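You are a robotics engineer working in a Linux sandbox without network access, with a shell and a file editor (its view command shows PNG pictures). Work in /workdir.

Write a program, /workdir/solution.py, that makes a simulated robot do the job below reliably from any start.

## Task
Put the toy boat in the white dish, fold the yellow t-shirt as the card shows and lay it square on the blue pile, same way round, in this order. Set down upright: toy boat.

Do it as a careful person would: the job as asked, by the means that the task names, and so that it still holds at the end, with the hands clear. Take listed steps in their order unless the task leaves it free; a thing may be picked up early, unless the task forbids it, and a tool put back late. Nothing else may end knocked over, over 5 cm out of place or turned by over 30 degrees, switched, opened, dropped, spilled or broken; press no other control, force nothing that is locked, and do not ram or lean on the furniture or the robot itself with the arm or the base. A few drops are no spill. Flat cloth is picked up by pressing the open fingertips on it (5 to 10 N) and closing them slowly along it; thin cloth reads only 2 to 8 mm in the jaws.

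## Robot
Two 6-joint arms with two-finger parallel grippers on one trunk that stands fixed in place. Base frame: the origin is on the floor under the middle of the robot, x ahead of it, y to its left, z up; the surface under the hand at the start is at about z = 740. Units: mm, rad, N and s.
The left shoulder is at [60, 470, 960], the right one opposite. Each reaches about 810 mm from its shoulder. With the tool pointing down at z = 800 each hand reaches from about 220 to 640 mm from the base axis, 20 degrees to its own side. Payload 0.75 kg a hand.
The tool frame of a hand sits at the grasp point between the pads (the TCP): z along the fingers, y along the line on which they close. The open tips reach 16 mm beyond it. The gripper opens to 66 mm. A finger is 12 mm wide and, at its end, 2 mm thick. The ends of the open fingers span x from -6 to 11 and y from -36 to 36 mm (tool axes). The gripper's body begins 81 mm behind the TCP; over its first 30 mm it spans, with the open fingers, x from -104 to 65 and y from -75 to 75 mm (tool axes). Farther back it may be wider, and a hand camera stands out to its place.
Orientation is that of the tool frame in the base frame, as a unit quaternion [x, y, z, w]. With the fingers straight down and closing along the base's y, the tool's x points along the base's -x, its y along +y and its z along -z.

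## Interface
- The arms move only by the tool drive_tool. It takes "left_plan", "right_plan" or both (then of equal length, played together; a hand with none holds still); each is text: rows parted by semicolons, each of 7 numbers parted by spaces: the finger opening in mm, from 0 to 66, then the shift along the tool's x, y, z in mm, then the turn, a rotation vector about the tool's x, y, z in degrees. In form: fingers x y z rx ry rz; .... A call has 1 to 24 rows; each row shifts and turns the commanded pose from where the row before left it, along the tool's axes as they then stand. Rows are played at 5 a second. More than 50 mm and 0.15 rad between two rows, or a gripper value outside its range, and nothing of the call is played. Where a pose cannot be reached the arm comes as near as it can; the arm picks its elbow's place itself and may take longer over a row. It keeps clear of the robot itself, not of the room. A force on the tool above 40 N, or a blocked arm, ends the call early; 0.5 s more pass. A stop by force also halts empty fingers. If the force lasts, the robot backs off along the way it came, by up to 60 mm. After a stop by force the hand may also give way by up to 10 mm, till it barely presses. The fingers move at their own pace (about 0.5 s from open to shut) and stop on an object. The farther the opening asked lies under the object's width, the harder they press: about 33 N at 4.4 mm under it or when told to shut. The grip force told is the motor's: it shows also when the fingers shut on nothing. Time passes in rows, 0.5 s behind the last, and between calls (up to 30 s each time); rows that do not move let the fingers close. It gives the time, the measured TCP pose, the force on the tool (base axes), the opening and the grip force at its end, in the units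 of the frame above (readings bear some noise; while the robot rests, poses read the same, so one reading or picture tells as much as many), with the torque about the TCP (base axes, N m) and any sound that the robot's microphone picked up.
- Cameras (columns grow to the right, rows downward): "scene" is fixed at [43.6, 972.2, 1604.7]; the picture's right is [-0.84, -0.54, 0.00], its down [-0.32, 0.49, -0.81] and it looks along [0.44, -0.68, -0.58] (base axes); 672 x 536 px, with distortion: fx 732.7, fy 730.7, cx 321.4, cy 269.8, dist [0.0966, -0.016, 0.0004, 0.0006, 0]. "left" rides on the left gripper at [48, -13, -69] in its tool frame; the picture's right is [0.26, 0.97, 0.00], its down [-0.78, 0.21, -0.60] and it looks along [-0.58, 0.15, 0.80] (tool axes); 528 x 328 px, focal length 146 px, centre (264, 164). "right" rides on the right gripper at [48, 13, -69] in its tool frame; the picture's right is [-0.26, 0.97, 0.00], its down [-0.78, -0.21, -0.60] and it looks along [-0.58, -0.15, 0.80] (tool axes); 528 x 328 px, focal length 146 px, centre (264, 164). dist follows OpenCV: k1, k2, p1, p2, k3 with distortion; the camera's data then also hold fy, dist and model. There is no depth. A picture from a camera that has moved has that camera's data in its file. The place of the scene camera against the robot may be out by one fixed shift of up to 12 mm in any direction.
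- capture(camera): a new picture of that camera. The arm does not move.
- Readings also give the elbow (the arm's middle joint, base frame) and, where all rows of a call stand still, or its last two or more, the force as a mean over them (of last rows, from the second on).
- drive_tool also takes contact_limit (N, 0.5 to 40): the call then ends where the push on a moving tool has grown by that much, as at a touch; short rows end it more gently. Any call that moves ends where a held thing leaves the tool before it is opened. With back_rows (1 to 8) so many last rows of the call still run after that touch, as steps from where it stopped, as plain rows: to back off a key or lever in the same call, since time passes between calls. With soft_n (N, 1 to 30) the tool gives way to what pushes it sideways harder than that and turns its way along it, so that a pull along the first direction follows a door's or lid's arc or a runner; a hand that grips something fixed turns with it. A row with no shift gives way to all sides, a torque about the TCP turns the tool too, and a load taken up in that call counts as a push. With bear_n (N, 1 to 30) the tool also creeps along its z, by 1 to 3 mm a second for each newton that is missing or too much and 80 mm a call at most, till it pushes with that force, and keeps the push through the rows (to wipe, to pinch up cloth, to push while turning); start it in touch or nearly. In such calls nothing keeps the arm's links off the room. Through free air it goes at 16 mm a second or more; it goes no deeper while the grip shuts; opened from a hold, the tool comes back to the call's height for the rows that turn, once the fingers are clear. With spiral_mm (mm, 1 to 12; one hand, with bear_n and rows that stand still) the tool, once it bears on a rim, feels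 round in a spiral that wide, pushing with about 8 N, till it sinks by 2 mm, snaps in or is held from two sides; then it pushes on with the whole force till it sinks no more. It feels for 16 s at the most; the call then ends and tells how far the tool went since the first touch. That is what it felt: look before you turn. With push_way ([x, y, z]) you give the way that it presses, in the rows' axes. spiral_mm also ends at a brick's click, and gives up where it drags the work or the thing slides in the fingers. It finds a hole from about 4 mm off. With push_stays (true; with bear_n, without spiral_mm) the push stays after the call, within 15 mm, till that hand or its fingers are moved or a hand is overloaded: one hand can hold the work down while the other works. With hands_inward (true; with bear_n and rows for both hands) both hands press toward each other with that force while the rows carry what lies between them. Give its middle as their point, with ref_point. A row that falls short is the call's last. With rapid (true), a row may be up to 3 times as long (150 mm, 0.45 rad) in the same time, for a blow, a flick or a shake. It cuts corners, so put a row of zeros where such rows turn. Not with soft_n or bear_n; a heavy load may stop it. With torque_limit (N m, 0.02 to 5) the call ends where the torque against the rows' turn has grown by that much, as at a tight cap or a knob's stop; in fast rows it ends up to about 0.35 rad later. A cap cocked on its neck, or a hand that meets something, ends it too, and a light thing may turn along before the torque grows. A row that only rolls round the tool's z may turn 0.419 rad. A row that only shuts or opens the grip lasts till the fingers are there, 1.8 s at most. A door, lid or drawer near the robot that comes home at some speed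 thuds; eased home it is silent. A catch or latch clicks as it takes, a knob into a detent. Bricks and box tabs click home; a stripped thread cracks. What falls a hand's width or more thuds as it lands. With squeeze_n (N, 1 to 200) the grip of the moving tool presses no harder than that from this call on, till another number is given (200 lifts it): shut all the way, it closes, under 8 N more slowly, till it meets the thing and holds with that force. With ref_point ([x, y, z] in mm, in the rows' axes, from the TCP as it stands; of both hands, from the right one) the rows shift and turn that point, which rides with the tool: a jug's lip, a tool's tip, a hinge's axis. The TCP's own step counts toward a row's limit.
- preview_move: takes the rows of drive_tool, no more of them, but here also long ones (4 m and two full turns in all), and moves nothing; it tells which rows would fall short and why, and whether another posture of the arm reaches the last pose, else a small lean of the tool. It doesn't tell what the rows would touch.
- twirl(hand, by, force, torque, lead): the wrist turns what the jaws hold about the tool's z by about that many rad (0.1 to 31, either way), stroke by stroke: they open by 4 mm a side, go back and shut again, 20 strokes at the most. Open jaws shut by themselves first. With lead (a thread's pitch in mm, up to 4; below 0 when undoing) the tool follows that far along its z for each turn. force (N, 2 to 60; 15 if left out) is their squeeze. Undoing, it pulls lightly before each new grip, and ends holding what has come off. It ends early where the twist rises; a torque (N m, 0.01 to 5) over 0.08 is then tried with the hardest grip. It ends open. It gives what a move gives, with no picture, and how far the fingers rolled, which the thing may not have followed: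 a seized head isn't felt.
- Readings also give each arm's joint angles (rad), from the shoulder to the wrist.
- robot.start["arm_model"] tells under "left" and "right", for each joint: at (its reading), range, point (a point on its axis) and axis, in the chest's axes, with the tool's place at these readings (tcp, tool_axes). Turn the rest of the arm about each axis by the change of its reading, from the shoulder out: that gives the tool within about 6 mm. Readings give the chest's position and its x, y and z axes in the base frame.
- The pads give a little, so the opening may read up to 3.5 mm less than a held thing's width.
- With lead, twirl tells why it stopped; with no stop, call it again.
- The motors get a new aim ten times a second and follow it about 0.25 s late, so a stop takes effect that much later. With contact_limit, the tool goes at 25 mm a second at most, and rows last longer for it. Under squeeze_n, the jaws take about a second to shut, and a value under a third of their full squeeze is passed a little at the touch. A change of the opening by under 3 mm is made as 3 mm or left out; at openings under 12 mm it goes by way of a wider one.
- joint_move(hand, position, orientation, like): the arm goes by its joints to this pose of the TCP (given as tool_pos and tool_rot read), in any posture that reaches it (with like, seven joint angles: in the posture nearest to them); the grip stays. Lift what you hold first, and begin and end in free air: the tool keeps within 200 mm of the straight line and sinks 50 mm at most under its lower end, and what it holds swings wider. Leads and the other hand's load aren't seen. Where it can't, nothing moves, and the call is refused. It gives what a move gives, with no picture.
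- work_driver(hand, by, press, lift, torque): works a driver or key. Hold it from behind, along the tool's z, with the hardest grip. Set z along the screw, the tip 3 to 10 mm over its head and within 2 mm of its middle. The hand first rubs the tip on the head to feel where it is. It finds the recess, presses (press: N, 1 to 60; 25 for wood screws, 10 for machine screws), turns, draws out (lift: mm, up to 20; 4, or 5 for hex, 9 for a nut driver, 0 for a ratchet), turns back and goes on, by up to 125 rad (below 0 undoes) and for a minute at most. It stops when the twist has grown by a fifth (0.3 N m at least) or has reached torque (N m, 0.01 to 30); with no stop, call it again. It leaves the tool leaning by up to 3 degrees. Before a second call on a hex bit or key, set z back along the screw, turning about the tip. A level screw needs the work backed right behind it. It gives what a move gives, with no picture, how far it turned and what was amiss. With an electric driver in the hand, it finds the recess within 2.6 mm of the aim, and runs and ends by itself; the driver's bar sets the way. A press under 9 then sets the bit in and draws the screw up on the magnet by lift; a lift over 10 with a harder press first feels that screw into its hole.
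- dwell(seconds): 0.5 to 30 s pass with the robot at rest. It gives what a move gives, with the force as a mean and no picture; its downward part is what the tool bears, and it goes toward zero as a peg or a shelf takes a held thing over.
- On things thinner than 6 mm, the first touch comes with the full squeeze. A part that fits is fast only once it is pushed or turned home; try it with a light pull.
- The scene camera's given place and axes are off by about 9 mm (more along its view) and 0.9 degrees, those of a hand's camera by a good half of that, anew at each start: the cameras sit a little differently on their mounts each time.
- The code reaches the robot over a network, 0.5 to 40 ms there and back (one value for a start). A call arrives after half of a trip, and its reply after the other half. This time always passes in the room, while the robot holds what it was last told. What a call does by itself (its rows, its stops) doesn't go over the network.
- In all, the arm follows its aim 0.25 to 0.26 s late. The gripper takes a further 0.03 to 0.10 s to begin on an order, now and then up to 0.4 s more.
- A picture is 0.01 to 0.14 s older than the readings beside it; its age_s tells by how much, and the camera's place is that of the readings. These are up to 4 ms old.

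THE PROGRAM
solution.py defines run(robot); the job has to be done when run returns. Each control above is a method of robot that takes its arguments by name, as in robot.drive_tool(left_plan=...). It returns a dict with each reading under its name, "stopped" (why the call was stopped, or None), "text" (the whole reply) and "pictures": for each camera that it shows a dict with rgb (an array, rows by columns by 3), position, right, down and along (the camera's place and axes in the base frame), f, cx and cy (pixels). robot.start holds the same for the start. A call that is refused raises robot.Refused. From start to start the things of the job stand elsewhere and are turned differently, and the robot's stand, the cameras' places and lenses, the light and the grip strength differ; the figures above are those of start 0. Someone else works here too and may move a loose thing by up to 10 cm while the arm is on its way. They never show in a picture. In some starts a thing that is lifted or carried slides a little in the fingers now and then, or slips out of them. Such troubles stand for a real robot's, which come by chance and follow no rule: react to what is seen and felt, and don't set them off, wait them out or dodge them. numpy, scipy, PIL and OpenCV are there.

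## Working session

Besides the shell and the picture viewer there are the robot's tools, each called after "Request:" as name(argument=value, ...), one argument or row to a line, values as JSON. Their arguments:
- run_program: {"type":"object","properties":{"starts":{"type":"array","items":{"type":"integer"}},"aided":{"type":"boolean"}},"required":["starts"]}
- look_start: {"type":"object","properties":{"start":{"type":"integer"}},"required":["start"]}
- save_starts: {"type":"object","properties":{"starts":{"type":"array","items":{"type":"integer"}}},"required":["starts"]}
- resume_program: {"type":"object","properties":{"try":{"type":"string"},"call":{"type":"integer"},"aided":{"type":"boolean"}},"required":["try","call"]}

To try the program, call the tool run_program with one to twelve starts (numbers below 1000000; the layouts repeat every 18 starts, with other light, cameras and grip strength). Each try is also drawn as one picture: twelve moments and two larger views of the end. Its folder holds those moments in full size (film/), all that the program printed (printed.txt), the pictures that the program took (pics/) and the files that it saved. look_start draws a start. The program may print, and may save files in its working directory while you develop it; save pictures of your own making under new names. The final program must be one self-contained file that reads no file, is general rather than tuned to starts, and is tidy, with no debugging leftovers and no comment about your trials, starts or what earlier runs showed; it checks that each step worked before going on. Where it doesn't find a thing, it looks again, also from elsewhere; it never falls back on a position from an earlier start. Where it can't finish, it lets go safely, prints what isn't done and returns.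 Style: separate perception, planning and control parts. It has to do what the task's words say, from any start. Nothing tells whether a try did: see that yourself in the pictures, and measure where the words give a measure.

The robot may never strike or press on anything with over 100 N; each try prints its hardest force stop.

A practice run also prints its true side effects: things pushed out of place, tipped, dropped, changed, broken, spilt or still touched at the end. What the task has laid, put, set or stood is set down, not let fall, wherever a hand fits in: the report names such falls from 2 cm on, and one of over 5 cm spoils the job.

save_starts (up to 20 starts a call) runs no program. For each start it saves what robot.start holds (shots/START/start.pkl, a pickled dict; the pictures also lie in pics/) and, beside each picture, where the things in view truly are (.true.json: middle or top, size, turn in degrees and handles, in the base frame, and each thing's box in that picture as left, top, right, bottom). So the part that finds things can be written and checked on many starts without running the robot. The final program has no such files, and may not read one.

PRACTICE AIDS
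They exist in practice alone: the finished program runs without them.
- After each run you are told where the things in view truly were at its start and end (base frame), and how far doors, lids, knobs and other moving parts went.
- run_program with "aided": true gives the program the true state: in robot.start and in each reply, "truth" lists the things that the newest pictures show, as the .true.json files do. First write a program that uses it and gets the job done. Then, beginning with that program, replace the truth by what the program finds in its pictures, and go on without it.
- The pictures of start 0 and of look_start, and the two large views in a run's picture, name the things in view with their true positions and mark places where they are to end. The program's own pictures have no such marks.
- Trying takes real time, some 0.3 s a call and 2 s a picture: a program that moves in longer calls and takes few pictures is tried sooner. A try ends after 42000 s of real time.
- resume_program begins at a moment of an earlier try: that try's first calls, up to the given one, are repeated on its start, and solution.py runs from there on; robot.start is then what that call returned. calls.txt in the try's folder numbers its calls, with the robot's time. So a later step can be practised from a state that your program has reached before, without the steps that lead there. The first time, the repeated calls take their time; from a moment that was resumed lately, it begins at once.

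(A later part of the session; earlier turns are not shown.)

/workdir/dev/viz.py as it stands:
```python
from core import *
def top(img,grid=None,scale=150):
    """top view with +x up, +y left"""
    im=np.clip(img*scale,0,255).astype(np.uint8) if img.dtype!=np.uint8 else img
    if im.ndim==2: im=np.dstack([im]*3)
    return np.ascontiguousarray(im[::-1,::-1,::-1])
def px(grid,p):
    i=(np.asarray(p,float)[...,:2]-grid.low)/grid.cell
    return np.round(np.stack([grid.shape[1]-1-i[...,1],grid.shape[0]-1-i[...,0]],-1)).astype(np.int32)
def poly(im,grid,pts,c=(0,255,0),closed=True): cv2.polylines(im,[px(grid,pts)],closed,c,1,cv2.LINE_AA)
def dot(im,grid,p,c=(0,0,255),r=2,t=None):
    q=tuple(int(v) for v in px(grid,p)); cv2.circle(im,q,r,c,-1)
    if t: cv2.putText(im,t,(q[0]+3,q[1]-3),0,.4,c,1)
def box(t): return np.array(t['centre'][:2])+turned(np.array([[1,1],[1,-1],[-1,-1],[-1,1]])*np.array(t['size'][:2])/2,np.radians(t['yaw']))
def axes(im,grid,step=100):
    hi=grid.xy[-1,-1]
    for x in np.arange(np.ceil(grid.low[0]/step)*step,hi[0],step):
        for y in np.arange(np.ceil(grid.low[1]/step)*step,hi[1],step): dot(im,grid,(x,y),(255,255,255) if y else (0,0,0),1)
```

```bash
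cd /workdir/dev; cat src/p47_shirt.py
```

```text
# ======================================================================================
# Perception: the yellow shirt
# ======================================================================================
# The shirt's frame has its origin between the collar's tips; u runs to the hem, v to the left.

LENGTH, HALF_WIDTH, ARMPIT = 432.0, 158.0, 185.0
CLOTH = Grid((60, -620), (780, 520), 2.0)


def traced(corners, spacing=10.0):
    """Evenly spaced points along a polyline."""
    corners = np.asarray(corners, float)
    way = np.concatenate([[0], np.cumsum(norm(np.diff(corners, axis=0)))])
    at = np.linspace(0, way[-1], int(way[-1] / spacing) + 2)
    return np.column_stack([np.interp(at, way, corners[:, k]) for k in (0, 1)])


def mirrored(points):
    return np.asarray(points, float) * [1, -1]


HALF_COLLAR = traced([(13, 0), (10, 25), (1, 49), (15, 65)], 5)
COLLAR = np.vstack([HALF_COLLAR, mirrored(HALF_COLLAR)])
SHOULDER_SEAM = traced([(20, 75), (30, 100), (42, 130)])
SIDE_SEAM = traced([(ARMPIT + 20, HALF_WIDTH), (LENGTH - 30, HALF_WIDTH)])
HEM = traced([(LENGTH, -130), (LENGTH, 130)])
FLAT_OUTLINE = np.vstack([COLLAR, SHOULDER_SEAM, mirrored(SHOULDER_SEAM), SIDE_SEAM, mirrored(SIDE_SEAM), HEM])


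HEM_END = np.vstack([HEM, SIDE_SEAM[-12:], mirrored(SIDE_SEAM[-12:])])
HEM_PANEL = Grid((LENGTH - 130, -130), (LENGTH - 34, 130), 4.0).xy.reshape(-1, 2)

Grasp = namedtuple("Grasp", "point inward facing", defaults=(None,))


def hem_frame(left, right):
    """The frame of a shirt with the hem's corners at these points."""
    yaw = heading(left - right) - np.pi / 2
    return Frame((left + right) / 2 - LENGTH * direction(yaw), yaw)


def outline_of(mask):
    """Points round a mask on the CLOTH grid, 4 mm apart and anticlockwise, and the inward normal at each."""
    cells = max(cv2.findContours(mask.astype(np.uint8), cv2.RETR_EXTERNAL, cv2.CHAIN_APPROX_NONE)[0], key=len)
    ring = CLOTH.xy[cells[:, 0, 1], cells[:, 0, 0]]
    ring = ndimage.gaussian_filter1d(traced(np.vstack([ring, ring[:1]]), 4.0)[:-1], 2.0, axis=0, mode="wrap")
    return ring, turned(unit(np.roll(ring, -2, axis=0) - np.roll(ring, 2, axis=0)), np.pi / 2)


def folded_box(mask, yaw):
    """The rectangle that the edges of a folded shirt follow, with its long sides about along `yaw`."""
    ring, inward = outline_of(CLOTH.fill(hull(CLOTH, CLOTH.opened(mask, 6))))
    for _ in range(3):
        askew = wrap(2 * (heading(inward.T) - yaw) + np.pi) / 2
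        yaw += np.average(askew, weights=np.exp(-(askew / 0.3) ** 2))
    low, high = np.percentile(turned(ring, -yaw), [7, 93], axis=0)
    return Box(turned((low + high) / 2, yaw), yaw, high - low)


def blue_mask(shots, z):
    picture, quality = mosaic(shots, CLOTH, z)
    return CLOTH.opened(is_blue(picture) & (quality > 0), 2)


def yellow_mask(shots, z):
    picture, quality = mosaic(shots, CLOTH, z)
    return CLOTH.opened(is_yellow(picture) & (quality > 0), 2)


def find_collar(shots, pile, z):
    """The collar's middle on a shirt that lies on the pile, by the dark, arched seam round its front; or None."""
    grid = Grid.around(pile.world((60, 0)), 140, 1.5)
    picture, quality = mosaic(shots, grid, z)
    shade, cloth = shade_of(picture), grid.depth(is_yellow(picture) & (quality > 0)) > 4
    if not cloth.any():
        return None
    groove = cv2.GaussianBlur(shade, None, 2.6) - cv2.GaussianBlur(shade, None, 1.0)
    groove = np.tanh(groove / (3 * np.median(np.abs(groove[cloth])) + 1e-6)) * cloth
    stencil, angles = Grid.around((0, 0), 90, grid.cell), np.linspace(-1.35, 1.35, 60)
    best, best_match = None, 0.5
    for turn, depth, half_width in itertools.product(np.arange(-0.24, 0.25, 0.06), range(34, 59, 6), range(48, 57, 4)):
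        arch = turned(np.column_stack([depth * (1 - np.cos(angles)), half_width * np.sin(angles)]), pile.yaw + turn)
        line = np.exp(-(cKDTree(traced(arch, 1.0)).query(stencil.xy, distance_upper_bound=5)[0] / 1.5) ** 2)
        match = cv2.filter2D(groove, -1, line / line.sum(), borderType=cv2.BORDER_CONSTANT)
        if match.max() > best_match:
            best, best_match = grid.xy.reshape(-1, 2)[match.argmax()] + (arch[0] + arch[-1]) / 2, match.max()
    return best


def shade_of(picture):
    return np.log(np.maximum(picture[..., :2].mean(axis=2), 0.02))


def slopes(function):
    """The Jacobian of a function that is only smooth over whole millimetres."""
    return lambda x: np.array([function(x + h) - function(x - h) for h in np.eye(len(x))]).T / 2


class Cloth:
    """The yellow shirt as seen from above. Its outline is what the pictures agree on at height z."""

    def __init__(self, shots, room, z):
        self.shots, self.z = shots, z  #DBG
        own = (room.card.distance(CLOTH.xy) > 0) & (room.dish.distance(CLOTH.xy) > -5)
        off_pile = room.pile.distance(CLOTH.xy) > 12
        votes, prints, weights = np.zeros((3,) + CLOTH.shape)
        for shot in shots:
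            picture, quality = flatten(shot, CLOTH, z)
            yellow = CLOTH.opened(is_yellow(picture) & own & (quality > 0), 2)
            coloured = is_red(picture) & own | is_blue(picture) & off_pile
            printed = coloured & (CLOTH.depth(yellow) > -30) & (room.dish.distance(CLOTH.xy) > 0)
            shirt = CLOTH.closed(yellow | printed, 4)
            shirt |= (CLOTH.depth(CLOTH.depth(shirt) > -70) > 70) & (CLOTH.depth(CLOTH.opened(printed, 4)) > -80)
            votes += quality * ndimage.binary_fill_holes(shirt)
            prints += quality * printed
            weights += quality
        self.mask = ndimage.binary_fill_holes(largest(CLOTH.opened(votes > 0.72 * weights, 4)))
        self.printed = CLOTH.area(self.mask & (prints > 0.4 * weights))
        self.depth_map = CLOTH.depth(self.mask)
        self.points = CLOTH.xy[self.mask]
        picture = mosaic(shots, CLOTH, z)[0]
        self.shade = shade_of(picture)
        self.emblem = CLOTH.xy[largest(is_red(picture) & own & (self.depth_map > -25) & (self.shade > -2.5))]
        if CLOTH.area(self.mask) < 8000:
            raise Mishap("the shirt is not where it was expected")

    def depth(self, points):
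        return CLOTH.sample(self.depth_map, points, -500.0)

    def fit(self, outline, guess):
        """The frame near `guess` that lays the outline's points best onto the cloth's edge."""
        def misses(x):
            return self.depth(Frame(x[:2], x[2] / 200).world(outline))

        x = np.append(guess.centre, guess.yaw * 200)
        for scale in (25.0, 8.0, 3.0):
            x = least_squares(misses, x, loss="cauchy", f_scale=scale, jac=slopes(misses)).x
        return Frame(x[:2], x[2] / 200)

    def agreement(self, outline, frame, within=9.0):
        """The share of an outline that lies on the cloth's edge."""
        return np.mean(np.abs(self.depth(frame.world(outline))) < within)

    def creasing(self, points):
        """How strongly folds show in the shading at these points; about 0.04 for smooth cloth."""
        relief = cv2.GaussianBlur(self.shade, None, 1.0) - cv2.GaussianBlur(self.shade, None, 4.0)
        return np.percentile(np.abs(CLOTH.sample(relief, points)), 97)

    def stitched_edge(self):
        """The longest stretch of the outline that has a hem's stitching beside it, as points."""
        ring, inward = outline_of(self.mask)
        shade = CLOTH.sample(self.shade, ring[:, None] + inward[:, None] * np.arange(1.0, 27.0)[:, None])
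        line = np.minimum(shade[:, :-10], shade[:, 10:]) - shade[:, 5:-5]
        line = ndimage.median_filter(ndimage.uniform_filter1d(line, 5, axis=0, mode="wrap").max(axis=1), 9, mode="wrap")
        bend = np.abs(wrap(np.roll(heading(inward.T), 4) - np.roll(heading(inward.T), -4)))
        stitched = (line > 0.022) & (bend < 0.6)
        start = np.argmin(stitched)
        return np.roll(ring, -start, axis=0)[largest(np.roll(stitched, -start))]

    def tips(self, least=0.1):
        """The corners and lobes that stick out, as (tip, inward direction, sharpness)."""
        cover = cv2.filter2D(self.mask.astype(np.float32), -1, CLOTH.disc(44) / CLOTH.disc(44).sum())
        rim = CLOTH.xy[self.mask & (self.depth_map < 3)]
        sharpness = 0.5 - CLOTH.sample(cover, rim)
        found = []
        for k in np.argsort(-sharpness):
            if sharpness[k] > least and all(norm(rim[k] - tip) > 55 for tip, _, _ in found):
                near = self.points[norm(self.points - rim[k]) < 44]
                found.append((rim[k], heading(near.mean(axis=0) - rim[k]), sharpness[k]))
        return found

    def fitted_hem(self):
        """The shirt's frame by the outline of a smooth hem and the side seams next to it, or None."""
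        best, best_score = None, 0.85
        for (a, _, _), (b, _, _) in itertools.permutations(self.tips(), 2):
            if 1.6 * HALF_WIDTH < norm(a - b) < 2.2 * HALF_WIDTH:
                frame = hem_frame(a, b)
                score = np.mean(self.depth(frame.world(HEM_PANEL)) > 0) ** 2
                if score > 0.6:
                    frame = self.fit(HEM_END, frame)
                    score *= self.agreement(HEM_END, frame, 14.0) * min(0.06 / self.creasing(frame.world(HEM_PANEL)), 1)
                    if score > best_score:
                        best, best_score = frame, score
        return best

    def stitched_hem(self):
        """The shirt's frame by stitching that runs from one corner to another, farther than on a cuff; or None."""
        stitches, tips = self.stitched_edge(), np.array([tip for tip, _, _ in self.tips()])
        if len(stitches) < 45 or len(tips) < 2:
            return None
        gaps = norm(tips[:, None] - stitches[[-1, 0]])
        left, right = tips[gaps.argmin(axis=0)]
        return hem_frame(left, right) if gaps.min(axis=0).max() < 90 and 215 < norm(left - right) < 345 else None

    def edge(self, frame, u, side):
        """How far the cloth reaches to one side of a frame's axis at u (side +1: left, -1: right)."""
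        local = frame.local(self.points)
        return (side * local[np.abs(local[:, 0] - u) < 6, 1]).max(initial=0.0)

    def farthest(self, way, among=None, band=18.0):
        """A point just inside the cloth where it reaches out farthest in a direction."""
        points = self.points if among is None else self.points[among]
        reach = points @ unit(way)
        tip = points[np.argmax(reach)]
        return points[(reach > reach.max() - band) & (norm(points - tip) < 2.5 * band)].mean(axis=0)
```

```bash
cd /workdir/dev; cat src/p55_clothplan.py
```

```text
# ======================================================================================
# Planning: where the shirt is laid
# ======================================================================================

PINCH_REACH = 720.0
EDGE_INSET = 12.0
FOLD_AT = 218.0
PULL = 105.0
HEAP_AREA, OPEN_AREA = 45000.0, 86000.0
ROUNDED_EDGE = np.array([5.0, 12.0])
NEAT_EDGE, NEAT_OVERHANG, NEAT_TURN = 25.0, 15.0, 0.16
SHIRT_FOOTPRINT = traced([(0, 52), (45, 135), (110, 222), (190, 195), (180, 158), (430, 156), (430, -156),
                          (180, -158), (190, -195), (110, -222), (45, -135), (0, -52)], 30)
STRIP_FOOTPRINT = traced([(15, 55), (45, 85), (430, 90), (440, 0), (430, -158), (45, -135), (15, -55)], 30)
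STRIP_REACHES = [("left", (420, 70), 672), ("right", (420, -70), 695), ("right", (385, -146), 705)]


def spare_reach(hand, tips):
    """How much farther from its shoulder the hand could bring its fingertips; less so close to the trunk."""
    tips = np.asarray(tips)
    height = tips[..., 2] - TABLE_Z
    most = np.interp(height, [0, 50, 160, 260, 360, 460, 520], [722, 752, 778, 778, 768, 740, 718])
    cramped = np.maximum(270 - 0.3 * height - tips[..., 0], 0) * (tips[..., 2] < TRUNK_TOP)
    return most - 1.7 * cramped - norm(tips[..., :2] - SHOULDER[hand][:2])


def shift_into_reach(tips):
    """The same small shift added to all of {hand: point}, so that the hands get there."""
    shift = np.zeros(3)
    for _ in range(20):
        for hand, tip in tips.items():
            spare = spare_reach(hand, tip + shift)
            shift[:2] -= 0.5 * min(spare, 0) * unit(spare_reach(hand, tip + shift + np.eye(2, 3)) - spare)
            shift[0] += max(215 - (tip + shift)[0], 0) * (tip[2] < TRUNK_TOP + 20)
    return {hand: tip + shift for hand, tip in tips.items()}


def free_table(room):
    """For each cell of the ROOM grid, how far cloth lying there is from harm."""
    return np.minimum.reduce([room.pile.distance(ROOM.xy), room.dish.distance(ROOM.xy) - 12,
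                              room.card.distance(ROOM.xy) - 10, ROOM.depth(ROOM.fill(room.table)) + 30,
                              ROOM.xy[..., 0] - TRUNK_FACE])


def margins(room, origins, yaw, footprint, reaches):
    """For each origin, the room to spare round a footprint and in the (hand, point, distance) reaches."""
    spare = [ROOM.sample(free_table(room), origins[:, None] + turned(footprint, yaw), -100.0).min(axis=1)]
    spare += [most - norm(origins + turned(point, yaw) - SHOULDER[hand][:2]) for hand, point, most in reaches]
    return -10 * np.logaddexp.reduce(-np.array(spare) / 10)


def best_frame(room, grid, yaws, footprint, reaches):
    """Of the frames with an origin on the grid and one of the yaws (degrees), the one with most to spare, and how much."""
    origins, yaws = grid.xy.reshape(-1, 2), np.radians(yaws)
    spare = np.array([margins(room, origins, yaw, footprint, reaches) for yaw in yaws])
    best_yaw, best_origin = np.unravel_index(spare.argmax(), spare.shape)
    print('best_frame', origins[best_origin], np.degrees(yaws[best_yaw]), spare.max())  #DBG
    return Frame(origins[best_origin], yaws[best_yaw]), spare.max()


def plan_open_lay(room):
    """Where a shirt that hangs from two tips first touches the table; it is laid from there along -u."""
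    footprint = traced([(-350, 250), (-290, 250), (-240, 175), (-90, 175), (-90, -175), (-240, -175),
                        (-290, -250), (-350, -250)], 30)
    return best_frame(room, Grid((480, -340), (660, 0), 10), np.arange(-15, 31, 5), footprint,
                      [("left", (0, 200), 735), ("right", (0, -200), 735),
                       ("left", (-110, 150), 690), ("right", (-110, -150), 690)])[0]


def plan_hem_swap(room):
    """Where the hem is put down so that either hand reaches either corner; u points away from the body."""
    footprint = traced([(20, 170), (20, -170), (-250, -170), (-250, 170), (20, 170)], 30)
    return best_frame(room, Grid((340, -140), (460, 60), 10), np.arange(70, 101, 5), footprint,
                      [(hand, (0, v), PINCH_REACH) for hand in HANDS for v in (-150, 150)] + [("left", (-180, 150), 750)])[0]


def plan_sleeve_grasps(cloth, room, outward, luck):
    """The two tips of the cloth that are likeliest its sleeves: sharp, far apart and away from the hem.

    A heap's largest lobe is rather the collar. Laid down, a shirt has what hung lowest farthest `outward`:
    the hem if it lies open, a sleeve if it lies doubled. `luck` varies the choice.
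    """
    tips, hem, area = cloth.tips(0.06), cloth.stitched_edge(), CLOTH.area(cloth.mask)
    worth = np.array([400 * sharpness + luck() for _, _, sharpness in tips])
    points = np.array([tip for tip, _, _ in tips]).reshape(-1, 2)
    end = (cloth.points @ outward).max()
    broad = np.ptp(cloth.points[cloth.points @ outward > end - 60] @ left_of(outward)) > 165
    hem_ahead = np.sum(hem @ outward > end - 100)
    hem_aside = len(hem) >= 28 and hem_ahead < 0.7 * len(hem)
    if len(tips) < 2:
        return None
    if area < HEAP_AREA:
        worth[np.argmin([np.sum(norm(cloth.points - point) < 100) for point in points])] -= 120
    elif broad and not hem_aside and (area > OPEN_AREA or hem_ahead > 35):
        worth -= np.interp(end - points @ outward, [130, 220], [300, 0])
    else:
        from_hem = np.minimum(cKDTree(hem).query(points)[0], 250) if hem_aside else 0.0
        worth[np.argmax(points @ outward + worth + 0.5 * from_hem)] += 330

    def score(pair):
        left, right = points[list(pair)]
        return worth[list(pair)].sum() + norm(left - right) + 0.1 * (left - right)[1]

    for pair in sorted(itertools.permutations(range(len(tips)), 2), key=score, reverse=True):
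        grasps = {hand: off_the_things(room, Grasp(points[k] + direction(tips[k][1]) * 16, tips[k][1]))
                  for hand, k in zip(HANDS, pair)}
        if None not in grasps.values() and takeable(room, grasps):
            return grasps
    return None


def plan_hem_grasps(cloth, room, frame, face_up):
    """The hem's corners, each for the hand that has to hold it if the shirt is to be laid face down; or None."""
    corners = {}
    for hand in HANDS:
        side = MIRROR[hand] if face_up else -MIRROR[hand]
        outward = frame.yaw + side * np.pi / 4
        near = norm(cloth.points - frame.world((LENGTH, side * HALF_WIDTH))) < 110
        if not near.any():
            return None
        corners[hand] = Grasp(cloth.farthest(direction(outward), near, 24), outward + np.pi)
    grasps = {hand: off_the_things(room, corner) for hand, corner in corners.items()}
    wide = norm(corners["left"].point - corners["right"].point) > 1.6 * HALF_WIDTH
    return grasps if wide and None not in grasps.values() else None


def takeable(room, grasps):
    """Whether both hands can pinch at their grasps at once, without crossing."""
    apart = grasps["left"].point - grasps["right"].point
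    return (all(norm(grasp.point - SHOULDER[hand][:2]) < PINCH_REACH for hand, grasp in grasps.items())
            and apart[1] > -80 and norm(apart) > 140 and pinch_poses(room, grasps, TABLE_Z) is not None)


def fold_line(u):
    """How far from the shirt's middle its sides are folded in. The hem's half is narrower, to stay hidden."""
    return np.interp(u, [150, 420], [93, 80])


def folded_in(point):
    """Where a pinched point of the shirt's side has to be taken, with what the pinch and the bend use up."""
    u, v = point
    return np.array([u - 2, np.sign(v) * (fold_line(u) - 26 - 0.44 * (abs(v) - fold_line(u)))])


def plan_strip(room, frame, sleeve):
    """Where to draw the shirt by its left side, so that both hands reach what the later folds need.

    A long pull is best, as it unrolls a right sleeve that lies tucked under.
    """
    shifts = Grid((-40, 0), (70, 150), 5).xy.reshape(-1, 2)
    best, best_score = frame, -np.inf
    for turn in np.radians(np.arange(-6, 11, 2)):
        pulls = shifts[(np.abs(shifts[:, 0]) <= 10 + 0.6 * shifts[:, 1]) & (shifts[:, 1] + turn * LENGTH >= 0)]
        origins, yaw = frame.world(pulls), frame.yaw + turn
        hem_down = spare_reach("left", at_height(origins + turned((40, 66), yaw), TABLE_Z + 44))
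        off_dish = room.dish.distance(origins[:, None] + turned(SIDE_SEAM + (20, 0), yaw)).min(axis=1) - 8
        off_trunk = [(origins[:, 0] - 235) / 3, (origins[:, 0] + turned(sleeve, yaw)[0] - 212) / 1.5]
        spares = [margins(room, origins, yaw, STRIP_FOOTPRINT, STRIP_REACHES), hem_down / 2, off_dish, *off_trunk]
        score = np.minimum(spares, 0).sum(axis=0) - np.abs(pulls - (0, PULL)) @ (0.05, 0.2) - 40 * abs(turn)
        if score.max() > best_score:
            best, best_score = Frame(origins[score.argmax()], yaw), score.max()
    print('strip', frame, frame.local(best.centre), round(np.degrees(best.yaw - frame.yaw)), round(best_score))  #DBG
    return best


def hem_path(frame, tip, yaw):
    """Points that take a pinched corner of the hem over toward the collar.

    Jaws that close across the strip leave a loop of slack, so such a hand stops earlier.
    """
    start, v = frame.local(tip)
    end = 2 * (FOLD_AT + 16 + 30 * np.cos(yaw - frame.yaw) ** 2) - start
    share, heights = np.array([0.04, 0.2, 0.45, 0.68, 0.88, 1.0]), np.array([30, 80, 112, 112, 76, 44])
    return np.column_stack([frame.world([(start + (end - start) * t, v) for t in share]), TABLE_Z + heights])


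def plan_fold_grasps(cloth, package):
    """Where the hands take the package by its fold: near enough to the sides to catch the flaps as well."""
    local, grasps = package.local(cloth.points), {}
    for hand in HANDS:
        side = -MIRROR[hand]
        v = side * (np.percentile(side * local[np.abs(local[:, 0] - package.size[0] / 2 + 45) < 15, 1], 99) - 23)
        u = local[np.abs(local[:, 1] - v) < 8, 0].max() - 19
        grasps[hand] = Grasp(package.world((u, v)), package.yaw + np.pi, package.yaw - side * np.pi / 2)
    return grasps


def laying_paths(frame, package, grasps):
    """For each hand, the (u, v, height) on the pile that lay the hanging package down taut, collar first."""
    grips = {hand: (frame.local(grasp.point)[0] + 6, package.local(grasp.point)[1] - 4 * MIRROR[hand])
             for hand, grasp in grasps.items()}
    collar = 57 + np.mean([length for length, _ in grips.values()]) / 2
    paths = {}
    for hand, (length, v) in grips.items():
        first, last = collar - 9, collar - length
        paths[hand] = np.array([(first + 6, v, length + 36), (first, v, length + 4), ((first + last) / 2, v, length / 2 + 12),
                                (last + 16, v, 44), (last, v, 20)])
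    return paths


def over_pile(pile, points):
    return np.concatenate([pile.world(points[..., :2]), PILE_TOP + points[..., 2:]], axis=-1)


def plan_pile_place(pile, paths):
    """The pile, shifted to its right as far as it takes for both hands to follow their paths over it."""
    for aside in np.arange(0.0, 240.0, 4.0):
        place = pile._replace(centre=pile.world((0, -aside)))
        if all(spare_reach(hand, over_pile(place, path)).min() >= 0 for hand, path in paths.items()):
            return place
    raise Trouble("the pile is out of reach")


def pushing_poses(pile, place):
    """First and last pose of two spread fingertips that push the pile sideways to a place, and square with it."""
    way = np.sign(pile.local(place.centre)[1])
    axes = tool_axes(place.yaw - np.pi / 2, -0.35 * way)
    touch = -way * (place.size[1] / 2 + 11)
    return [tip_pose(at_height(point, TABLE_Z + 13), axes)
            for point in (pile.world((4, touch - 26 * way)), place.world((4, touch + 4 * way)))]


def worst_flaw(cloth, collar, pile):
    """What is least neat about a shirt on the pile: (its share of what the task allows, what it is)."""
    package = folded_box(cloth.mask, pile.yaw)
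    target = Box(pile.world((3, 0)), pile.yaw, pile.size + ROUNDED_EDGE)
    edges = target.distance(along_sides(package, 0).mean(axis=0))
    sides = cloth.depth(target.world([(u, side * target.size[1] / 2) for u in range(-70, 61, 10) for side in (1, -1)]))
    front_up = collar is not None and len(cloth.emblem) > 20 and package.local(cloth.emblem)[:, 0].mean() < 0
    off_middle = abs((collar - package.centre) @ left_of(direction(pile.yaw))) if front_up else np.inf
    flaws = [(np.abs(package.size - target.size).max() / NEAT_EDGE, "it is not the size of the others"),
             (max(*np.abs(edges), *sides, *(-0.6 * sides)) / NEAT_EDGE, "its edges are not on the pile's"),
             (abs(package.yaw - pile.yaw) / NEAT_TURN, "it doesn't lie square on the pile"),
             (package.distance(cloth.points).max() / NEAT_OVERHANG, "something sticks out"),
             (off_middle / NEAT_EDGE, "its collar doesn't show in the middle")]
    print('  size', package.size - target.size, 'edges', edges, 'sides', sides.min(), sides.max(), 'neck', collar is not None and package.local(collar), np.array([f[0] * 100 for f in flaws]))  #DBG
    return max(flaws)


def plan_flat_lay(room):
    """The shirt's frame for folding: the hands must reach its hem, also once it has been drawn to the left."""
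    def plan(pull):
        offset = pull * direction(1.3)
        return best_frame(room, Grid((200, -420), (330, -200), 6), np.arange(16, 44, 3),
                          np.vstack([SHIRT_FOOTPRINT, STRIP_FOOTPRINT + offset]),
                          [("left", (10, 146), 725), ("left", (415, 140), PINCH_REACH), ("right", (420, -146), PINCH_REACH)]
                          + [(hand, offset + point, most + 25) for hand, point, most in STRIP_REACHES])

    return max(map(plan, (110, 80, 50)), key=lambda option: min(option[1], 5))[0]
```

```bash
cd /workdir/dev; cat src/p80_fold.py src/p85_stack.py
```

```text
# ======================================================================================
# The job: folding the shirt
# ======================================================================================

HANDS_APART = 126.0
STRIP_SIDE = np.array([(u, fold_line(u)) for u in range(60, 401, 20)])
STRIP_ENDS = np.vstack([COLLAR, HEM[np.abs(HEM[:, 1]) < 60]])
RIGHT_OUTLINE = np.vstack([STRIP_ENDS, mirrored(SHOULDER_SEAM), mirrored(SIDE_SEAM)])
LEFT_OUTLINE = np.vstack([STRIP_ENDS, STRIP_SIDE])
STRIP_OUTLINE = np.vstack([LEFT_OUTLINE, mirrored(STRIP_SIDE)])


class Folder:
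    """Folds the face-down shirt: both sides in, then the hem to the collar. Side 1 is left, -1 right."""

    def __init__(self, bench, hands, frame):
        self.bench, self.hands, self.frame = bench, hands, frame
        self.cloth = None

    def view(self, u):
        return self.bench.look({"right": at_height(self.frame.world((u, 0)), TABLE_Z)}, 400, self.frame.yaw)

    def look(self, outline):
        """Sees the cloth afresh, and finds the shirt's frame by the part of its outline that should show."""
        self.cloth = Cloth(self.view(90) + self.view(340), self.bench.room, TABLE_Z + 10)
        self.frame = self.cloth.fit(outline, self.frame)
        print('frame', self.frame.centre, round(np.degrees(self.frame.yaw), 1), round(self.cloth.agreement(outline, self.frame), 2), ' '.join('%d:%d/%d' % (u, self.cloth.edge(self.frame, u, 1), self.cloth.edge(self.frame, u, -1)) for u in range(40, 440, 40)))  #DBG
        DBG.show('fold', self.cloth, [], [self.frame.world(outline), self.frame.world(STRIP_OUTLINE)])  #DBG
        if self.cloth.agreement(outline, self.frame, 18.0) < 0.6:
            raise Mishap("the shirt has lost its shape")

    def corner(self, side):
        return self.frame.local(self.cloth.farthest(turned((1, side), self.frame.yaw), band=26))

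    def sleeve(self, side, u, onto=None):
        """The outermost place on a sleeve, about at u, that the fingers can get at, and draw `onto` a new frame."""
        rim = self.cloth.points[np.abs(self.cloth.depth(self.cloth.points) - EDGE_INSET) < 2]
        local = self.frame.local(rim[(rim[:, 0] > 215) & (self.bench.room.pile.distance(rim) > 36)])
        local = local[(onto or self.frame).world(local)[:, 0] > 210]
        return local[np.argmax(side * local[:, 1] - 0.012 * (local[:, 0] - u) ** 2)]

    def bulge(self, side, first, last):
        """How far the cloth sticks out most over a fold line between two u, and where to take it there."""
        over, u = max((self.cloth.edge(self.frame, u, side) - fold_line(u), u) for u in range(first, last + 1, 15))
        return over, np.array([u, side * (fold_line(u) + over - EDGE_INSET)])

    def seam(self, side, u):
        return np.array([u, side * (self.cloth.edge(self.frame, u, side) - EDGE_INSET)])

    def turn_in(self, points, onto=None, slack=(0, 0)):
        """Folds one side over, holding it at {hand: point}.

        The shirt is first drawn `onto` a new frame. `slack` leads from the points to where they would lie in flat cloth.
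        """
        hands, frame, room = self.hands, self.frame, self.bench.room
        side = np.sign(next(iter(points.values()))[1])
        hands.pinch({hand: Grasp(frame.world(point), frame.yaw - side * np.pi / 2) for hand, point in points.items()})
        if onto is not None:
            self.frame = frame = onto
            ends = {hand: frame.world(point - (0, 6)) for hand, point in points.items()}
            high = min(thing.distance(end) for thing in (room.pile, room.dish) for end in ends.values()) < 26
            hands.carry(hands.shift(UP * (55 if high else 15), 20),
                        hands.leg({hand: at_height(end, TABLE_Z + (62 if high else 25)) for hand, end in ends.items()}, 16))
        flat = {hand: point + slack for hand, point in points.items()}
        ends = shift_into_reach({hand: at_height(frame.world(folded_in(point)), TABLE_Z + 13) for hand, point in flat.items()})
        print('turn in', points, {hand: (folded_in(point), frame.local(ends[hand]) - folded_in(point)) for hand, point in flat.items()})  #DBG
        hands.carry(hands.arc(ends, {hand: max(0.72 * (abs(v) - fold_line(u)), 45) for hand, (u, v) in flat.items()}))
        hands.release(opening=24, away=dict.fromkeys(points, turned((0, -10 * side), frame.yaw)))

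    def sides(self):
        """The left side with both hands; the right, which only the right hand reaches, in two goes."""
        self.look(FLAT_OUTLINE)
        strip = plan_strip(self.bench.room, self.frame, self.sleeve(1, 130))
        self.turn_in({"right": self.sleeve(1, 130, strip), "left": self.corner(1)}, strip)
        self.look(RIGHT_OUTLINE)
        self.turn_in({"right": self.seam(-1, 385)}, slack=(0, 6))
        self.look(LEFT_OUTLINE)
        self.turn_in({"right": self.sleeve(-1, 165)}, slack=(-20, -33))

    def trim(self):
        """Rolls in what still sticks out over a fold line."""
        self.look(STRIP_OUTLINE)
        for _ in range(3):
            over, point = max((self.bulge(side, 70, 415) for side in (1, -1)), key=lambda bulge: bulge[0])
            if over < 20:
                return
            print('trim', over, point)  #DBG
            self.turn_in({nearest_hand(self.frame.world(folded_in(point))): point})
            self.look(STRIP_OUTLINE)

    def hem(self):
        """Rolls the hem's half over the collar's, low and taut so that it lies down smooth."""
        hands, frame = self.hands, self.frame
        left, right = self.corner(1) - (2, 6), self.corner(-1)
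        right[1] -= np.clip(HANDS_APART - (left - right)[1], 0, 12)
        print('hem', left, right)  #DBG
        grasps = {hand: Grasp(frame.world(corner), frame.yaw + np.pi - MIRROR[hand] * 0.6, frame.yaw + MIRROR[hand] * 1.2)
                  for hand, corner in zip(HANDS, (left, right))}
        hands.pinch(eased(self.bench.room, grasps, frame.yaw + np.pi), 44, spared=-direction(frame.yaw))
        paths = {hand: hem_path(frame, hands.tips[hand], yaw_of(hands.axes[hand])) for hand in HANDS}
        hands.carry(*(hands.leg(shift_into_reach({hand: paths[hand][k] for hand in HANDS}), step)
                      for k, step in enumerate((15, 25, 25, 25, 20, 12))))
        DBG.scene('hemdown')  #DBG
        hands.release(opening=24, away=dict.fromkeys(HANDS, turned((-8, 0), frame.yaw)))

    def package(self):
        """The shirt's frame, its folded box, which points from the collar to the fold, and the grasps to lift it by."""
        cloth = Cloth(self.view(50) + self.view(150), self.bench.room, TABLE_Z + 16)
        box = folded_box(cloth.mask, self.frame.yaw)
        grasps = plan_fold_grasps(cloth, box)
        print('package', box, round(np.degrees(box.yaw - self.frame.yaw), 1), [self.frame.local(g.point) for g in grasps.values()])  #DBG
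        DBG.show('package', cloth, [g.point for g in grasps.values()], [traced(np.vstack([box.corners(), box.corners()[:1]]))])  #DBG
        if np.abs(box.size - self.bench.room.pile.size - (-15, 10)).max() > 45:
            raise Mishap("the shirt has not folded to the right size")
        return self.frame, box, grasps

    def run(self):
        self.sides()
        self.trim()
        self.hem()
        return self.package()


# ======================================================================================
# The job: onto the pile
# ======================================================================================

BOTH_FLAPS = 6.0


class Stacker:
    """Turns the folded shirt over onto the pile.

    A pile that the right hand can't reach is slid nearer for that time; `home` is where it stood.
    """

    def __init__(self, bench, hands):
        self.bench, self.hands, self.arms = bench, hands, bench.arms
        self.home = None

    def view(self, box):
        return [shot for u in (-50, 45) for shot in self.bench.look({"left": at_height(box.world((u, 0)), PILE_TOP)}, 390, box.yaw)]

    def find_pile(self, covered=False):
        """Measures the pile from straight above, with the yellow shirt if that covers it."""
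        pile = self.bench.room.pile
        for _ in range(3):
            shots = self.view(pile)
            mask = blue_mask(shots, PILE_TOP - 6)
            if covered:
                mask |= yellow_mask(shots, PILE_TOP + 16) & (pile.distance(CLOTH.xy) < 60)
            if CLOTH.area(largest(mask)) < 15000:
                raise Trouble("the pile can't be seen")
            seen, pile = pile, folded_box(largest(mask), pile.yaw)
            print('pile', pile, DBG.R.truth.get('folded blue t-shirt', {}).get('centre'), DBG.R.truth.get('folded blue t-shirt', {}).get('yaw'))  #DBG
            if norm(seen.centre - pile.centre) < 20:
                break
        self.bench.room = self.bench.room._replace(pile=pile)

    def push_pile(self, place):
        """Slides the pile sideways along the table."""
        arms, room = self.arms, self.bench.room
        self.home = self.home or room.pile
        first, last = pushing_poses(room.pile, place)
        self.bench.travel({"left": moved(first, UP * 90)}, {"left": OPEN})
        arms.move(Leg({"left": moved(first, UP * 6)}, step=25))
        arms.settle(["left"], tries=1)
        arms.move(Leg({"left": first}), Leg({"left": last}, step=10))
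        print('pushed', room.pile.local(place.centre), arms.tip('left') - tip_of(last), arms.force['left'])  #DBG
        back = moved(last, unit(first.p - last.p) * 26)
        arms.move(Leg({"left": back}, step=20), Leg({"left": moved(back, UP * 100)}))
        self.bench.room = room._replace(pile=place)

    def fetch_pile(self, paths, covered=False):
        self.find_pile(covered)
        for _ in range(3):
            pile = self.bench.room.pile
            place = plan_pile_place(pile, paths)
            if norm(place.centre - pile.centre) < 7:
                return
            self.push_pile(place._replace(centre=place.world((0, -10))))
            self.find_pile(covered)

    def return_pile(self):
        for slack in (15, 30):
            if self.home is not None and abs(self.bench.room.pile.local(self.home.centre)[1]) > slack:
                self.push_pile(self.home)
                self.find_pile(covered=True)

    def take_fold(self, package, grasps):
        """Pinches the fold; a hand that has only the outer layer takes it again, farther in. Gives where they hold it."""
        hands = self.hands
        for again in (True, True, False):
            hands.pinch(grasps, 60)
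            hands.carry(hands.shift(UP * 30, 12))
            print('fold held', self.arms.opening)  #DBG
            thin = [hand for hand in HANDS if self.arms.opening[hand] < BOTH_FLAPS]
            if not (thin and again):
                return grasps
            hands.carry(hands.shift(-UP * 26, 12))
            hands.release(thin, opening=50)
            grasps = {hand: grasp._replace(point=grasp.point + turned((-5, 10 * MIRROR[hand]), package.yaw) * (hand in thin))
                      for hand, grasp in grasps.items()}

    def turn_over(self, frame, package, grasps):
        """Lifts the package by its fold, and lays it collar first so that its underside comes up."""
        hands = self.hands
        self.fetch_pile(laying_paths(frame, package, grasps))
        pile, paths = self.bench.room.pile, laying_paths(frame, package, self.take_fold(package, grasps))
        (first, _, height), span = (paths["left"][0] + paths["right"][0]) / 2, (paths["left"] - paths["right"])[0, 1]
        hands.carry(hands.pair(package, 0, span, TABLE_Z + height - 45, 22), hands.pair(package, -30, span, PILE_TOP + height, 22))
        print('hanging', self.arms.opening)  #DBG
        hands.carry(hands.pair(pile, first, span, PILE_TOP + height + 25, 34),
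                    hands.leg({hand: over_pile(pile, paths[hand][0]) for hand in HANDS}, 12))
        trim = hands.true_up()
        DBG.scene('over')  #DBG
        for k, (step, share) in enumerate(((12, 1.0), (22, 0.7), (22, 0.3), (14, 0.0)), 1):
            hands.carry(hands.leg({hand: over_pile(pile, paths[hand][k]) + share * trim[hand] for hand in HANDS}, step))
            print('  lay', *[self.arms.tip(h) - over_pile(pile, paths[h][k]) for h in HANDS])  #DBG
        self.arms.settle(HANDS, 5.0, 1)
        print('laid', *[(self.arms.tip(h) - hands.tips[h], self.arms.opening[h]) for h in HANDS])  #DBG
        hands.release(opening=24, away=dict.fromkeys(HANDS, turned((-14, 0), pile.yaw)))

    def pat(self, spots):
        """Presses the shirt smooth with spread fingertips, at these (u, v) of the pile."""
        pile = self.bench.room.pile
        poses = [tip_pose(at_height(pile.world(spot), PILE_TOP + 9), tool_axes(pile.yaw)) for spot in spots]
        self.bench.travel({"left": moved(poses[0], UP * 60)}, {"left": 50.0})
        for pose in poses:
            above = {"left": moved(pose, UP * 50)}
            self.arms.move(Leg(above), Leg(), Leg({"left": pose}, step=20), Leg(rows=2), Leg(above, step=30))

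    def inspect(self):
        """The shirt on the pile, and the middle of its collar."""
        pile = self.bench.room.pile
        shots = self.view(pile)
        cloth = Cloth(shots, self.bench.room, PILE_TOP + 16)
        DBG.show('pile', cloth, [], [traced(np.vstack([b.corners(), b.corners()[:1]])) for b in (pile,)])  #DBG
        return cloth, find_collar(shots, pile, PILE_TOP + 16)

    def draw_collar(self, collar, aside):
        """Draws the shirt's top layer sideways by the shoulder that leads."""
        hands, pile = self.hands, self.bench.room.pile
        shoulder = pile.local(collar) + (-34, np.copysign(62, aside))
        hands.pinch({"left": Grasp(pile.world(shoulder), pile.yaw + DBG.close)}, DBG.wide, PILE_TOP + 4)
        hands.carry(hands.shift(UP * 14, 8), hands.shift(at_height(turned((0, aside), pile.yaw), 0), 8))
        self.arms.settle(["left"], tries=1)
        hands.release(opening=20)
        self.pat([shoulder + (0, aside - np.copysign(20, aside))])

    def neaten(self):
        """Smooths the shirt and brings its collar to the middle; gives the worst flaw that is left."""
        pile = self.bench.room.pile
        self.pat([(u, v * (-1) ** row) for row, u in enumerate((55, 15, -22, -56, -88)) for v in (43, -43)])
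        DBG.neaten(self)  #DBG
        for again in (True, True, False):
            cloth, collar = self.inspect()
            flaw = worst_flaw(cloth, collar, pile)
            if not again or collar is None or flaw[0] < 0.55 or abs(pile.local(collar)[1]) < 12:
                return flaw
            self.draw_collar(collar, -pile.local(collar)[1])

    def unfold(self):
        """Lifts the folded shirt off the pile by both shoulders, and lays it out face down."""
        self.fetch_pile({hand: np.array([(115, -60 * MIRROR[hand], TABLE_Z - PILE_TOP)]) for hand in HANDS}, covered=True)
        hands, pile, (cloth, _) = self.hands, self.bench.room.pile, self.inspect()
        spreader = Spreader(self.bench, hands)
        hands.pinch({hand: Grasp(cloth.farthest(turned((1, -MIRROR[hand]), pile.yaw), band=30), pile.yaw + np.pi)
                     for hand in HANDS}, z=PILE_TOP + 4)
        span = hands.span() + 10
        hands.carry(hands.shift(at_height(turned((-70, 0), pile.yaw), 160)), hands.shift(at_height(turned((-40, 0), pile.yaw), 140)))
        spreader.hang_up(span)
        spreader.lay_open(span)

    def clear(self):
        """Takes the shirt off the pile, in an orderly way if it lies there whole."""
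        hands = self.hands
        for orderly in (True, False, False, False):
            pile = self.bench.room.pile
            yellow = CLOTH.depth(yellow_mask(self.view(pile), PILE_TOP + 10)) > 14
            on_pile = yellow & (pile.distance(CLOTH.xy) < -22)
            if not on_pile.any():
                break
            try:
                if orderly and CLOTH.area(on_pile) > 16000:
                    self.unfold()
                else:
                    point = CLOTH.xy.reshape(-1, 2)[CLOTH.depth(on_pile).argmax()]
                    hands.pinch({"left": Grasp(point, pile.yaw + np.pi)}, 36, PILE_TOP)
                    hands.carry(hands.shift(UP * 120, 25), hands.leg({"left": at_height(pile.world((0, -40)), TABLE_Z + 470)}))
            except Mishap as mishap:
                print("Trying again:", mishap)
            hands.put_down()
        self.find_pile()
        self.return_pile()


# ======================================================================================
# The whole job
# ======================================================================================

PATIENCE_S = 1700.0


def fold_and_stack(bench, boat_job):
    """Spreads, folds and stacks the shirt. Starts over until it is neat, at first with a margin for what isn't seen."""
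    hands = ClothHands(bench)
    stacker = Stacker(bench, hands)
    try:
        while True:
            try:
                frame = Spreader(bench, hands).run()
                boat_job.run()
                stacker.turn_over(*Folder(bench, hands, frame).run())
                share, flaw = stacker.neaten()
            except Mishap as mishap:
                share, flaw = np.inf, str(mishap)
                hands.put_down()
            share = DBG.judge(share, flaw)  #DBG
            if share <= np.interp(bench.arms.time / PATIENCE_S, [0.4, 1.0], [0.72, 1.0]):
                return
            if bench.arms.time > PATIENCE_S:
                raise Trouble(flaw)
            print("Folding the shirt again:", flaw)
            stacker.clear()
    finally:
        hands.put_down()
        stacker.return_pile()


def run(robot):
    bench = Bench(robot)
    DBG.bench = bench  #DBG
    undone = "the toy boat is not in the dish and the t-shirt is not folded"
    try:
        boat_job = BoatJob(bench, bench.survey())
        DBG.surveyed()  #DBG
        boat_job.run()
        undone = "the t-shirt does not lie neatly on the pile"
        fold_and_stack(bench, boat_job)
        undone = "the toy boat does not stand in the dish"
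        boat_job.check()
        print("Done.")
    except (Trouble, robot.Refused) as trouble:
        print(f"Not done: {undone} ({trouble}).")
        DBG.trace()  #DBG
    bench.withdraw()
```

```bash
cd /workdir; cat dev/rs.py; cat dev/exp.py; cat solution.py; python3 dev/rs.py 035_start112f 035_start122f; cat dev/o.sh
```

```text
"""python3 dev/rs.py RUN… : spreading rounds (after the first attempt if there is one)"""
import sys,glob,cv2,numpy as np,os
rows=[]
for r in sys.argv[1:]:
    first=r.endswith('f'); r=r.rstrip('f')
    fs=sorted(glob.glob(f'/workdir/runs/{r}/m_[0-9]*.png'))
    k=[i for i,f in enumerate(fs) if 'pile' in f or 'package' in f]
    fs=fs[:k[0]] if first and k else fs[k[0]:] if k else fs
    fs=[f for f in fs if any(t in f for t in('tips','hem','flat'))][:10]
    ims=[]
    for f in fs:
        im=cv2.resize(cv2.imread(f)[:,130:620],(196,160),interpolation=cv2.INTER_AREA); cv2.putText(im,r[9:]+' '+os.path.basename(f)[2:-4],(2,10),0,0.38,(0,0,255)); ims.append(im)
    rows.append(np.hstack(ims+[np.zeros((160,196,3),np.uint8)]*(10-len(ims))))
cv2.imwrite('/tmp/m.png',np.vstack(rows))
import sys; sys.path.insert(0,'/workdir/dev')
from harness import *
from core import *
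from viz import *
import traceback,core
class _Room:
    def __new__(c,*a): return Room(*(a[:3]+a[-1:]))
class _U(pickle.Unpickler):
    def find_class(s,m,n): return _Room if n=='Room' else super().find_class(m,n)
def unp(f): return _U(open(f,'rb')).load()
WORK=Grid((120,-460),(720,480),1.25)
def overview(B,R,tag,c=-140,z=745):
    S=[]
    for x in (250,490):
        S+=B.look({'left':np.array([x,c+150,z]),'right':np.array([x,c-150,z])},400,0.0)
    save(B,R,tag,S,z); return S
def save(B,R,tag,S,z=745):
    m,q=mosaic(S,WORK,z); im=top(m,scale=170); axes(im,WORK); t=R.truth.get('yellow t-shirt')
    if t:
        for i,p in enumerate(t['own_corners']): dot(im,WORK,p,t=str(i))
        dot(im,WORK,t['neck'],t='n')
    cv2.imwrite(f'm_{tag}.png',im)
    slim=[]
    for s in S:
        import copy; s=copy.copy(s); s.colour=s.colour.astype(np.float16); s.free=s.free.astype(np.float16); slim.append(s)
    pickle.dump((slim,t,B.room),open(f's_{tag}.pkl','wb'))
    R.say(tag,{k:v for k,v in (t or {}).items() if k not in('box','name','corners')})
def scene(R,tag):
    p=R.capture(camera='scene')['pictures']['scene']; cv2.imwrite(f'v_{tag}.png',np.asarray(p['rgb'])[...,::-1])
def prefix(robot,boat=True):
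    R=Spy(robot); B=Bench(R); S=B.survey(); pickle.dump(B.dump+(R.truth,),open('survey.pkl','wb')); R.say('surveyed')
    pickle.dump((B.eyes.errors,B.eyes.free,B.eyes.tint,B.room),open('bench.pkl','wb'))
    if boat:
        try: BoatJob(B,S).run()
        except Exception: traceback.print_exc(file=sys.stdout)
        R.say('boat done',R.truth.get('toy boat'))
    return R,B,S
def keys(R):
    t=R.truth['yellow t-shirt']; return np.array(t['own_corners']),np.array(t['neck']),np.array(t['centre'])

def resumed(robot,src):
    R=Spy(robot); R.start=R.dwell(seconds=0.5); B=Bench(R)
    E,free,tint,B.room=unp(f'/workdir/runs/{src}/bench.pkl'); pickle.dump((E,free,tint,B.room),open('bench.pkl','wb'))
    B.arms.set_offsets({h:E[h][:6] for h in HANDS}); ey=Eyes.__new__(Eyes); ey.arms,ey.errors,ey.free,ey.tint=B.arms,E,free,tint; B.eyes=ey
    R.capture(camera='left'); R.capture(camera='right')
    return R,B,ClothHands(B)
def two(x,y,s,z): return {'left':np.array([x,y+s/2,z],float),'right':np.array([x,y-s/2,z],float)}
def arc(C,ends,height,step=22,n=6,zend=752):
    t=C.tips(); L=[]
    for a in np.linspace(0,np.pi,n+1)[1:]:
        L.append(C.leg({h:at_height(t[h][:2]+(ends[h][:2]-t[h][:2])*(1-np.cos(a))/2,745+(zend-745)*min(1,2*a/np.pi)+(height[h] if isinstance(height,dict) else height)*np.sin(a)) for h in ends},step))
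    return L
def near(B,R,tag,p=(400,-150),hand='right'):
    S=B.look({hand:np.array([p[0]-110,p[1],745.])},400,0.0)+B.look({hand:np.array([p[0]+110,p[1],745.])},400,0.0); save(B,R,tag,S); return S
def ymask(S,grid=WORK,z=748):
    m,q=mosaic(S,grid,z); return ndimage.binary_fill_holes(largest(grid.closed(grid.opened(is_yellow(m)&(q>0),3),4)))
def one(B,R,tag,p,d=330,hand='right',z=748):
    S=B.look({hand:at_height(p,745.)},d,0.0); save(B,R,tag,S,z); return S
V=lambda *a: np.array(a,float)
RUN=int(os.getcwd().split('/')[-1].split('_')[0]) if '_start' in os.getcwd() else 0
def show(R,tag,cl,S,B,marks=(),lines=()):
    G=Grid((120,-520),(720,420),1.5) if 'pile' not in tag and len(tag)!=2 else Grid(B.room.pile.centre-(160,250),B.room.pile.centre+(160,250),0.8); m,q=mosaic(S,G,cl.z if hasattr(cl,'z') else 750); im=top(m,scale=170); axes(im,G); t=R.truth.get('yellow t-shirt')
    if t:
        for i,p in enumerate(t['own_corners']): dot(im,G,p,t=str(i))
        dot(im,G,t['neck'],t='n')
    for p in marks: dot(im,G,p,(255,0,0),3)
    for L in lines:
        for p in L: dot(im,G,p,(0,150,0),1)
    cv2.imwrite(f'm_{tag}.png',im); import copy; slim=[]
    for s in S:
        s=copy.copy(s); s.colour=s.colour.astype(np.float16); s.free=s.free.astype(np.float16); slim.append(s)
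    pickle.dump((slim,t,B.room),open(f's_{tag}.pkl','wb'))
    R.say(tag,*[(t or {}).get(k) for k in('own_corners','neck','top_z')])
def load(f):
    S,t,room=unp(f'/workdir/runs/{f}.pkl')
    for s in S: s.colour=s.colour.astype(np.float32); s.free=s.free.astype(np.float32)
    return S,t,room

def hook(R,B):
    n=[0]
    def sh(tag,cl,marks=(),lines=()):
        n[0]+=1; show(R,f'{n[0]:02d}{tag}',cl,cl.shots,B,marks,lines)
    def sc(tag):
        n[0]+=1; scene(R,f'{n[0]:02d}{tag}'); t=R.truth.get('yellow t-shirt') or {}
        R.say(tag,t.get('own_corners'),t.get('neck'),*[B.arms.tip(h) for h in HANDS],list(B.arms.opening.values()))
    def hs(tag):
        S=[B.eyes.shoot(h) for h in HANDS]; pickle.dump((S,R.truth.get('yellow t-shirt'),B.room),open(f'h_{tag}.pkl','wb'))
    DBG.show=sh; DBG.scene=sc; DBG.R=R; DBG.hands=hs
def stereo(R,B,tag='st'):
    p=B.room.pile; S=[]
    for u,v,dyaw in ((-70,60,0),(-70,-60,0),(0,0,0),(-110,0,0)):
        S+=B.look({'left':at_height(p.world((u,v)),800.)},290,p.yaw+dyaw)
    show(R,tag,None,S,B); R.say('pile',R.truth.get('folded blue t-shirt'))

def whole(robot,attempts=1,variant=None,stop=None,force=(),real=1e9):
    R=Spy(robot); R.limit=real; n=[0]
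    def judge(share,flaw):
        n[0]+=1; R.say('JUDGE',n[0],round(share,2),flaw)
        if n[0]>=attempts: core.PATIENCE_S=1.
        return 9. if n[0]==1 and R.no in force else share
    DBG.judge=judge; DBG.R=R; DBG.variant=R.no%3 if variant is None else variant; DBG.lift_first=R.no%2
    def surveyed():
        B=DBG.bench; hook(R,B); pickle.dump((B.eyes.errors,B.eyes.free,B.eyes.tint,B.room),open('bench.pkl','wb')); R.say('surveyed',B.room.pile,R.truth.get('folded blue t-shirt'))
    DBG.surveyed=surveyed; DBG.trace=lambda: traceback.print_exc(file=sys.stdout)
    if stop: core.fold_and_stack=stop
    try: core.run(R)
    except Exception: traceback.print_exc(file=sys.stdout)
    try:
        B=DBG.bench
        if not stop: stereo(R,B); B.withdraw()
    except Exception: traceback.print_exc(file=sys.stdout)
    R.say('end',R.truth.get('toy boat'))

def letgo(K,pile):
    hands,arms=K.hands,K.arms; g=dict(arms.goal)
    def at(u,z): return {h:moved(g[h],at_height(turned((u,0),pile.yaw),z)) for h in HANDS}
    room=min(tip_of(g[h])[0] for h in HANDS)-212
    if DBG.variant==1: arms.move(Leg(grips=dict.fromkeys(HANDS,24.)),Leg(),Leg(at(-14,6),step=15),Leg(at(-min(45,room),9),step=15))
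    else: arms.move(Leg(grips=dict.fromkeys(HANDS,24.)),Leg(),Leg(at(-20,2),dict.fromkeys(HANDS,60.),step=10),Leg(at(-min(30,room),10),step=10))
    hands.release(opening=arms.grip['left'])
def after(K):
    B,arms,R=K.bench,K.arms,DBG.R; p=B.room.pile; ax=tool_axes(p.yaw)
    P=lambda u,v,z: {'left':tip_pose(at_height(p.world((u,v)),PILE_TOP+z),ax)}
    stereo(R,B,'sa')
    B.travel(P(0,40,80),{'left':40.})
    for u in (10,-35,-80):
        for v in (40,-40):
            arms.move(Leg(P(u,v,60)),Leg(P(u,v,8),step=20),Leg()); print('pat',p.local(arms.tip('left'))-(u,v),arms.tip('left')[2]-PILE_TOP,arms.force['left'])
            arms.move(Leg(P(u,v,60),step=30))
    stereo(R,B,'sb')
    B.travel(P(-20,35,80),{'left':50.})
    for v in (38,-38):
        end=max(-122,214-p.centre[0]+10)
        arms.move(Leg(P(-45,v,60)),Leg(P(-45,v,25),step=20),Leg(P(end,v,25),step=12),Leg()); print('stroke',p.local(arms.tip('left')),arms.tip('left')[2]-PILE_TOP)
        arms.move(Leg(P(end,v,65),step=30))
    stereo(R,B,'sc')
DBG.letgo=letgo; DBG.after=after

def trial(K):
    R=DBG.R; DBG.close=(np.pi,np.pi/2)[R.no%2]; DBG.wide=(22,30,26)[R.no%3]
    if getattr(K,'tried',0) or not DBG.trial: return
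    K.tried=1; pile=K.bench.room.pile; cloth,c=K.inspect(); worst_flaw(cloth,c,pile)
    if c is not None and abs(pile.local(c)[1])<14: K.draw_collar(c,np.copysign(28,pile.local(c)[1])-pile.local(c)[1])
DBG.neaten=trial; DBG.trial=False
import sys; sys.path.insert(0,'/workdir/dev')
from exp import *
def run(robot):
    core.ROUNDS=8; DBG.trial=True
    if int(os.getcwd().split('start')[-1].split('/')[0])%3==0: core.BY_HULL=core.BY_CABIN
    whole(robot,2,force=range(1000),real=9000)
#!/bin/bash
for d in "$@"; do echo "== $d"; sed 's/array//g; s/np.float64//g; s/[()]//g; s/  */ /g' /workdir/runs/$d/out.txt | cut -c1-${W:-230} | grep -v "${X:-^boat\|^grip\|^down}"; done
```

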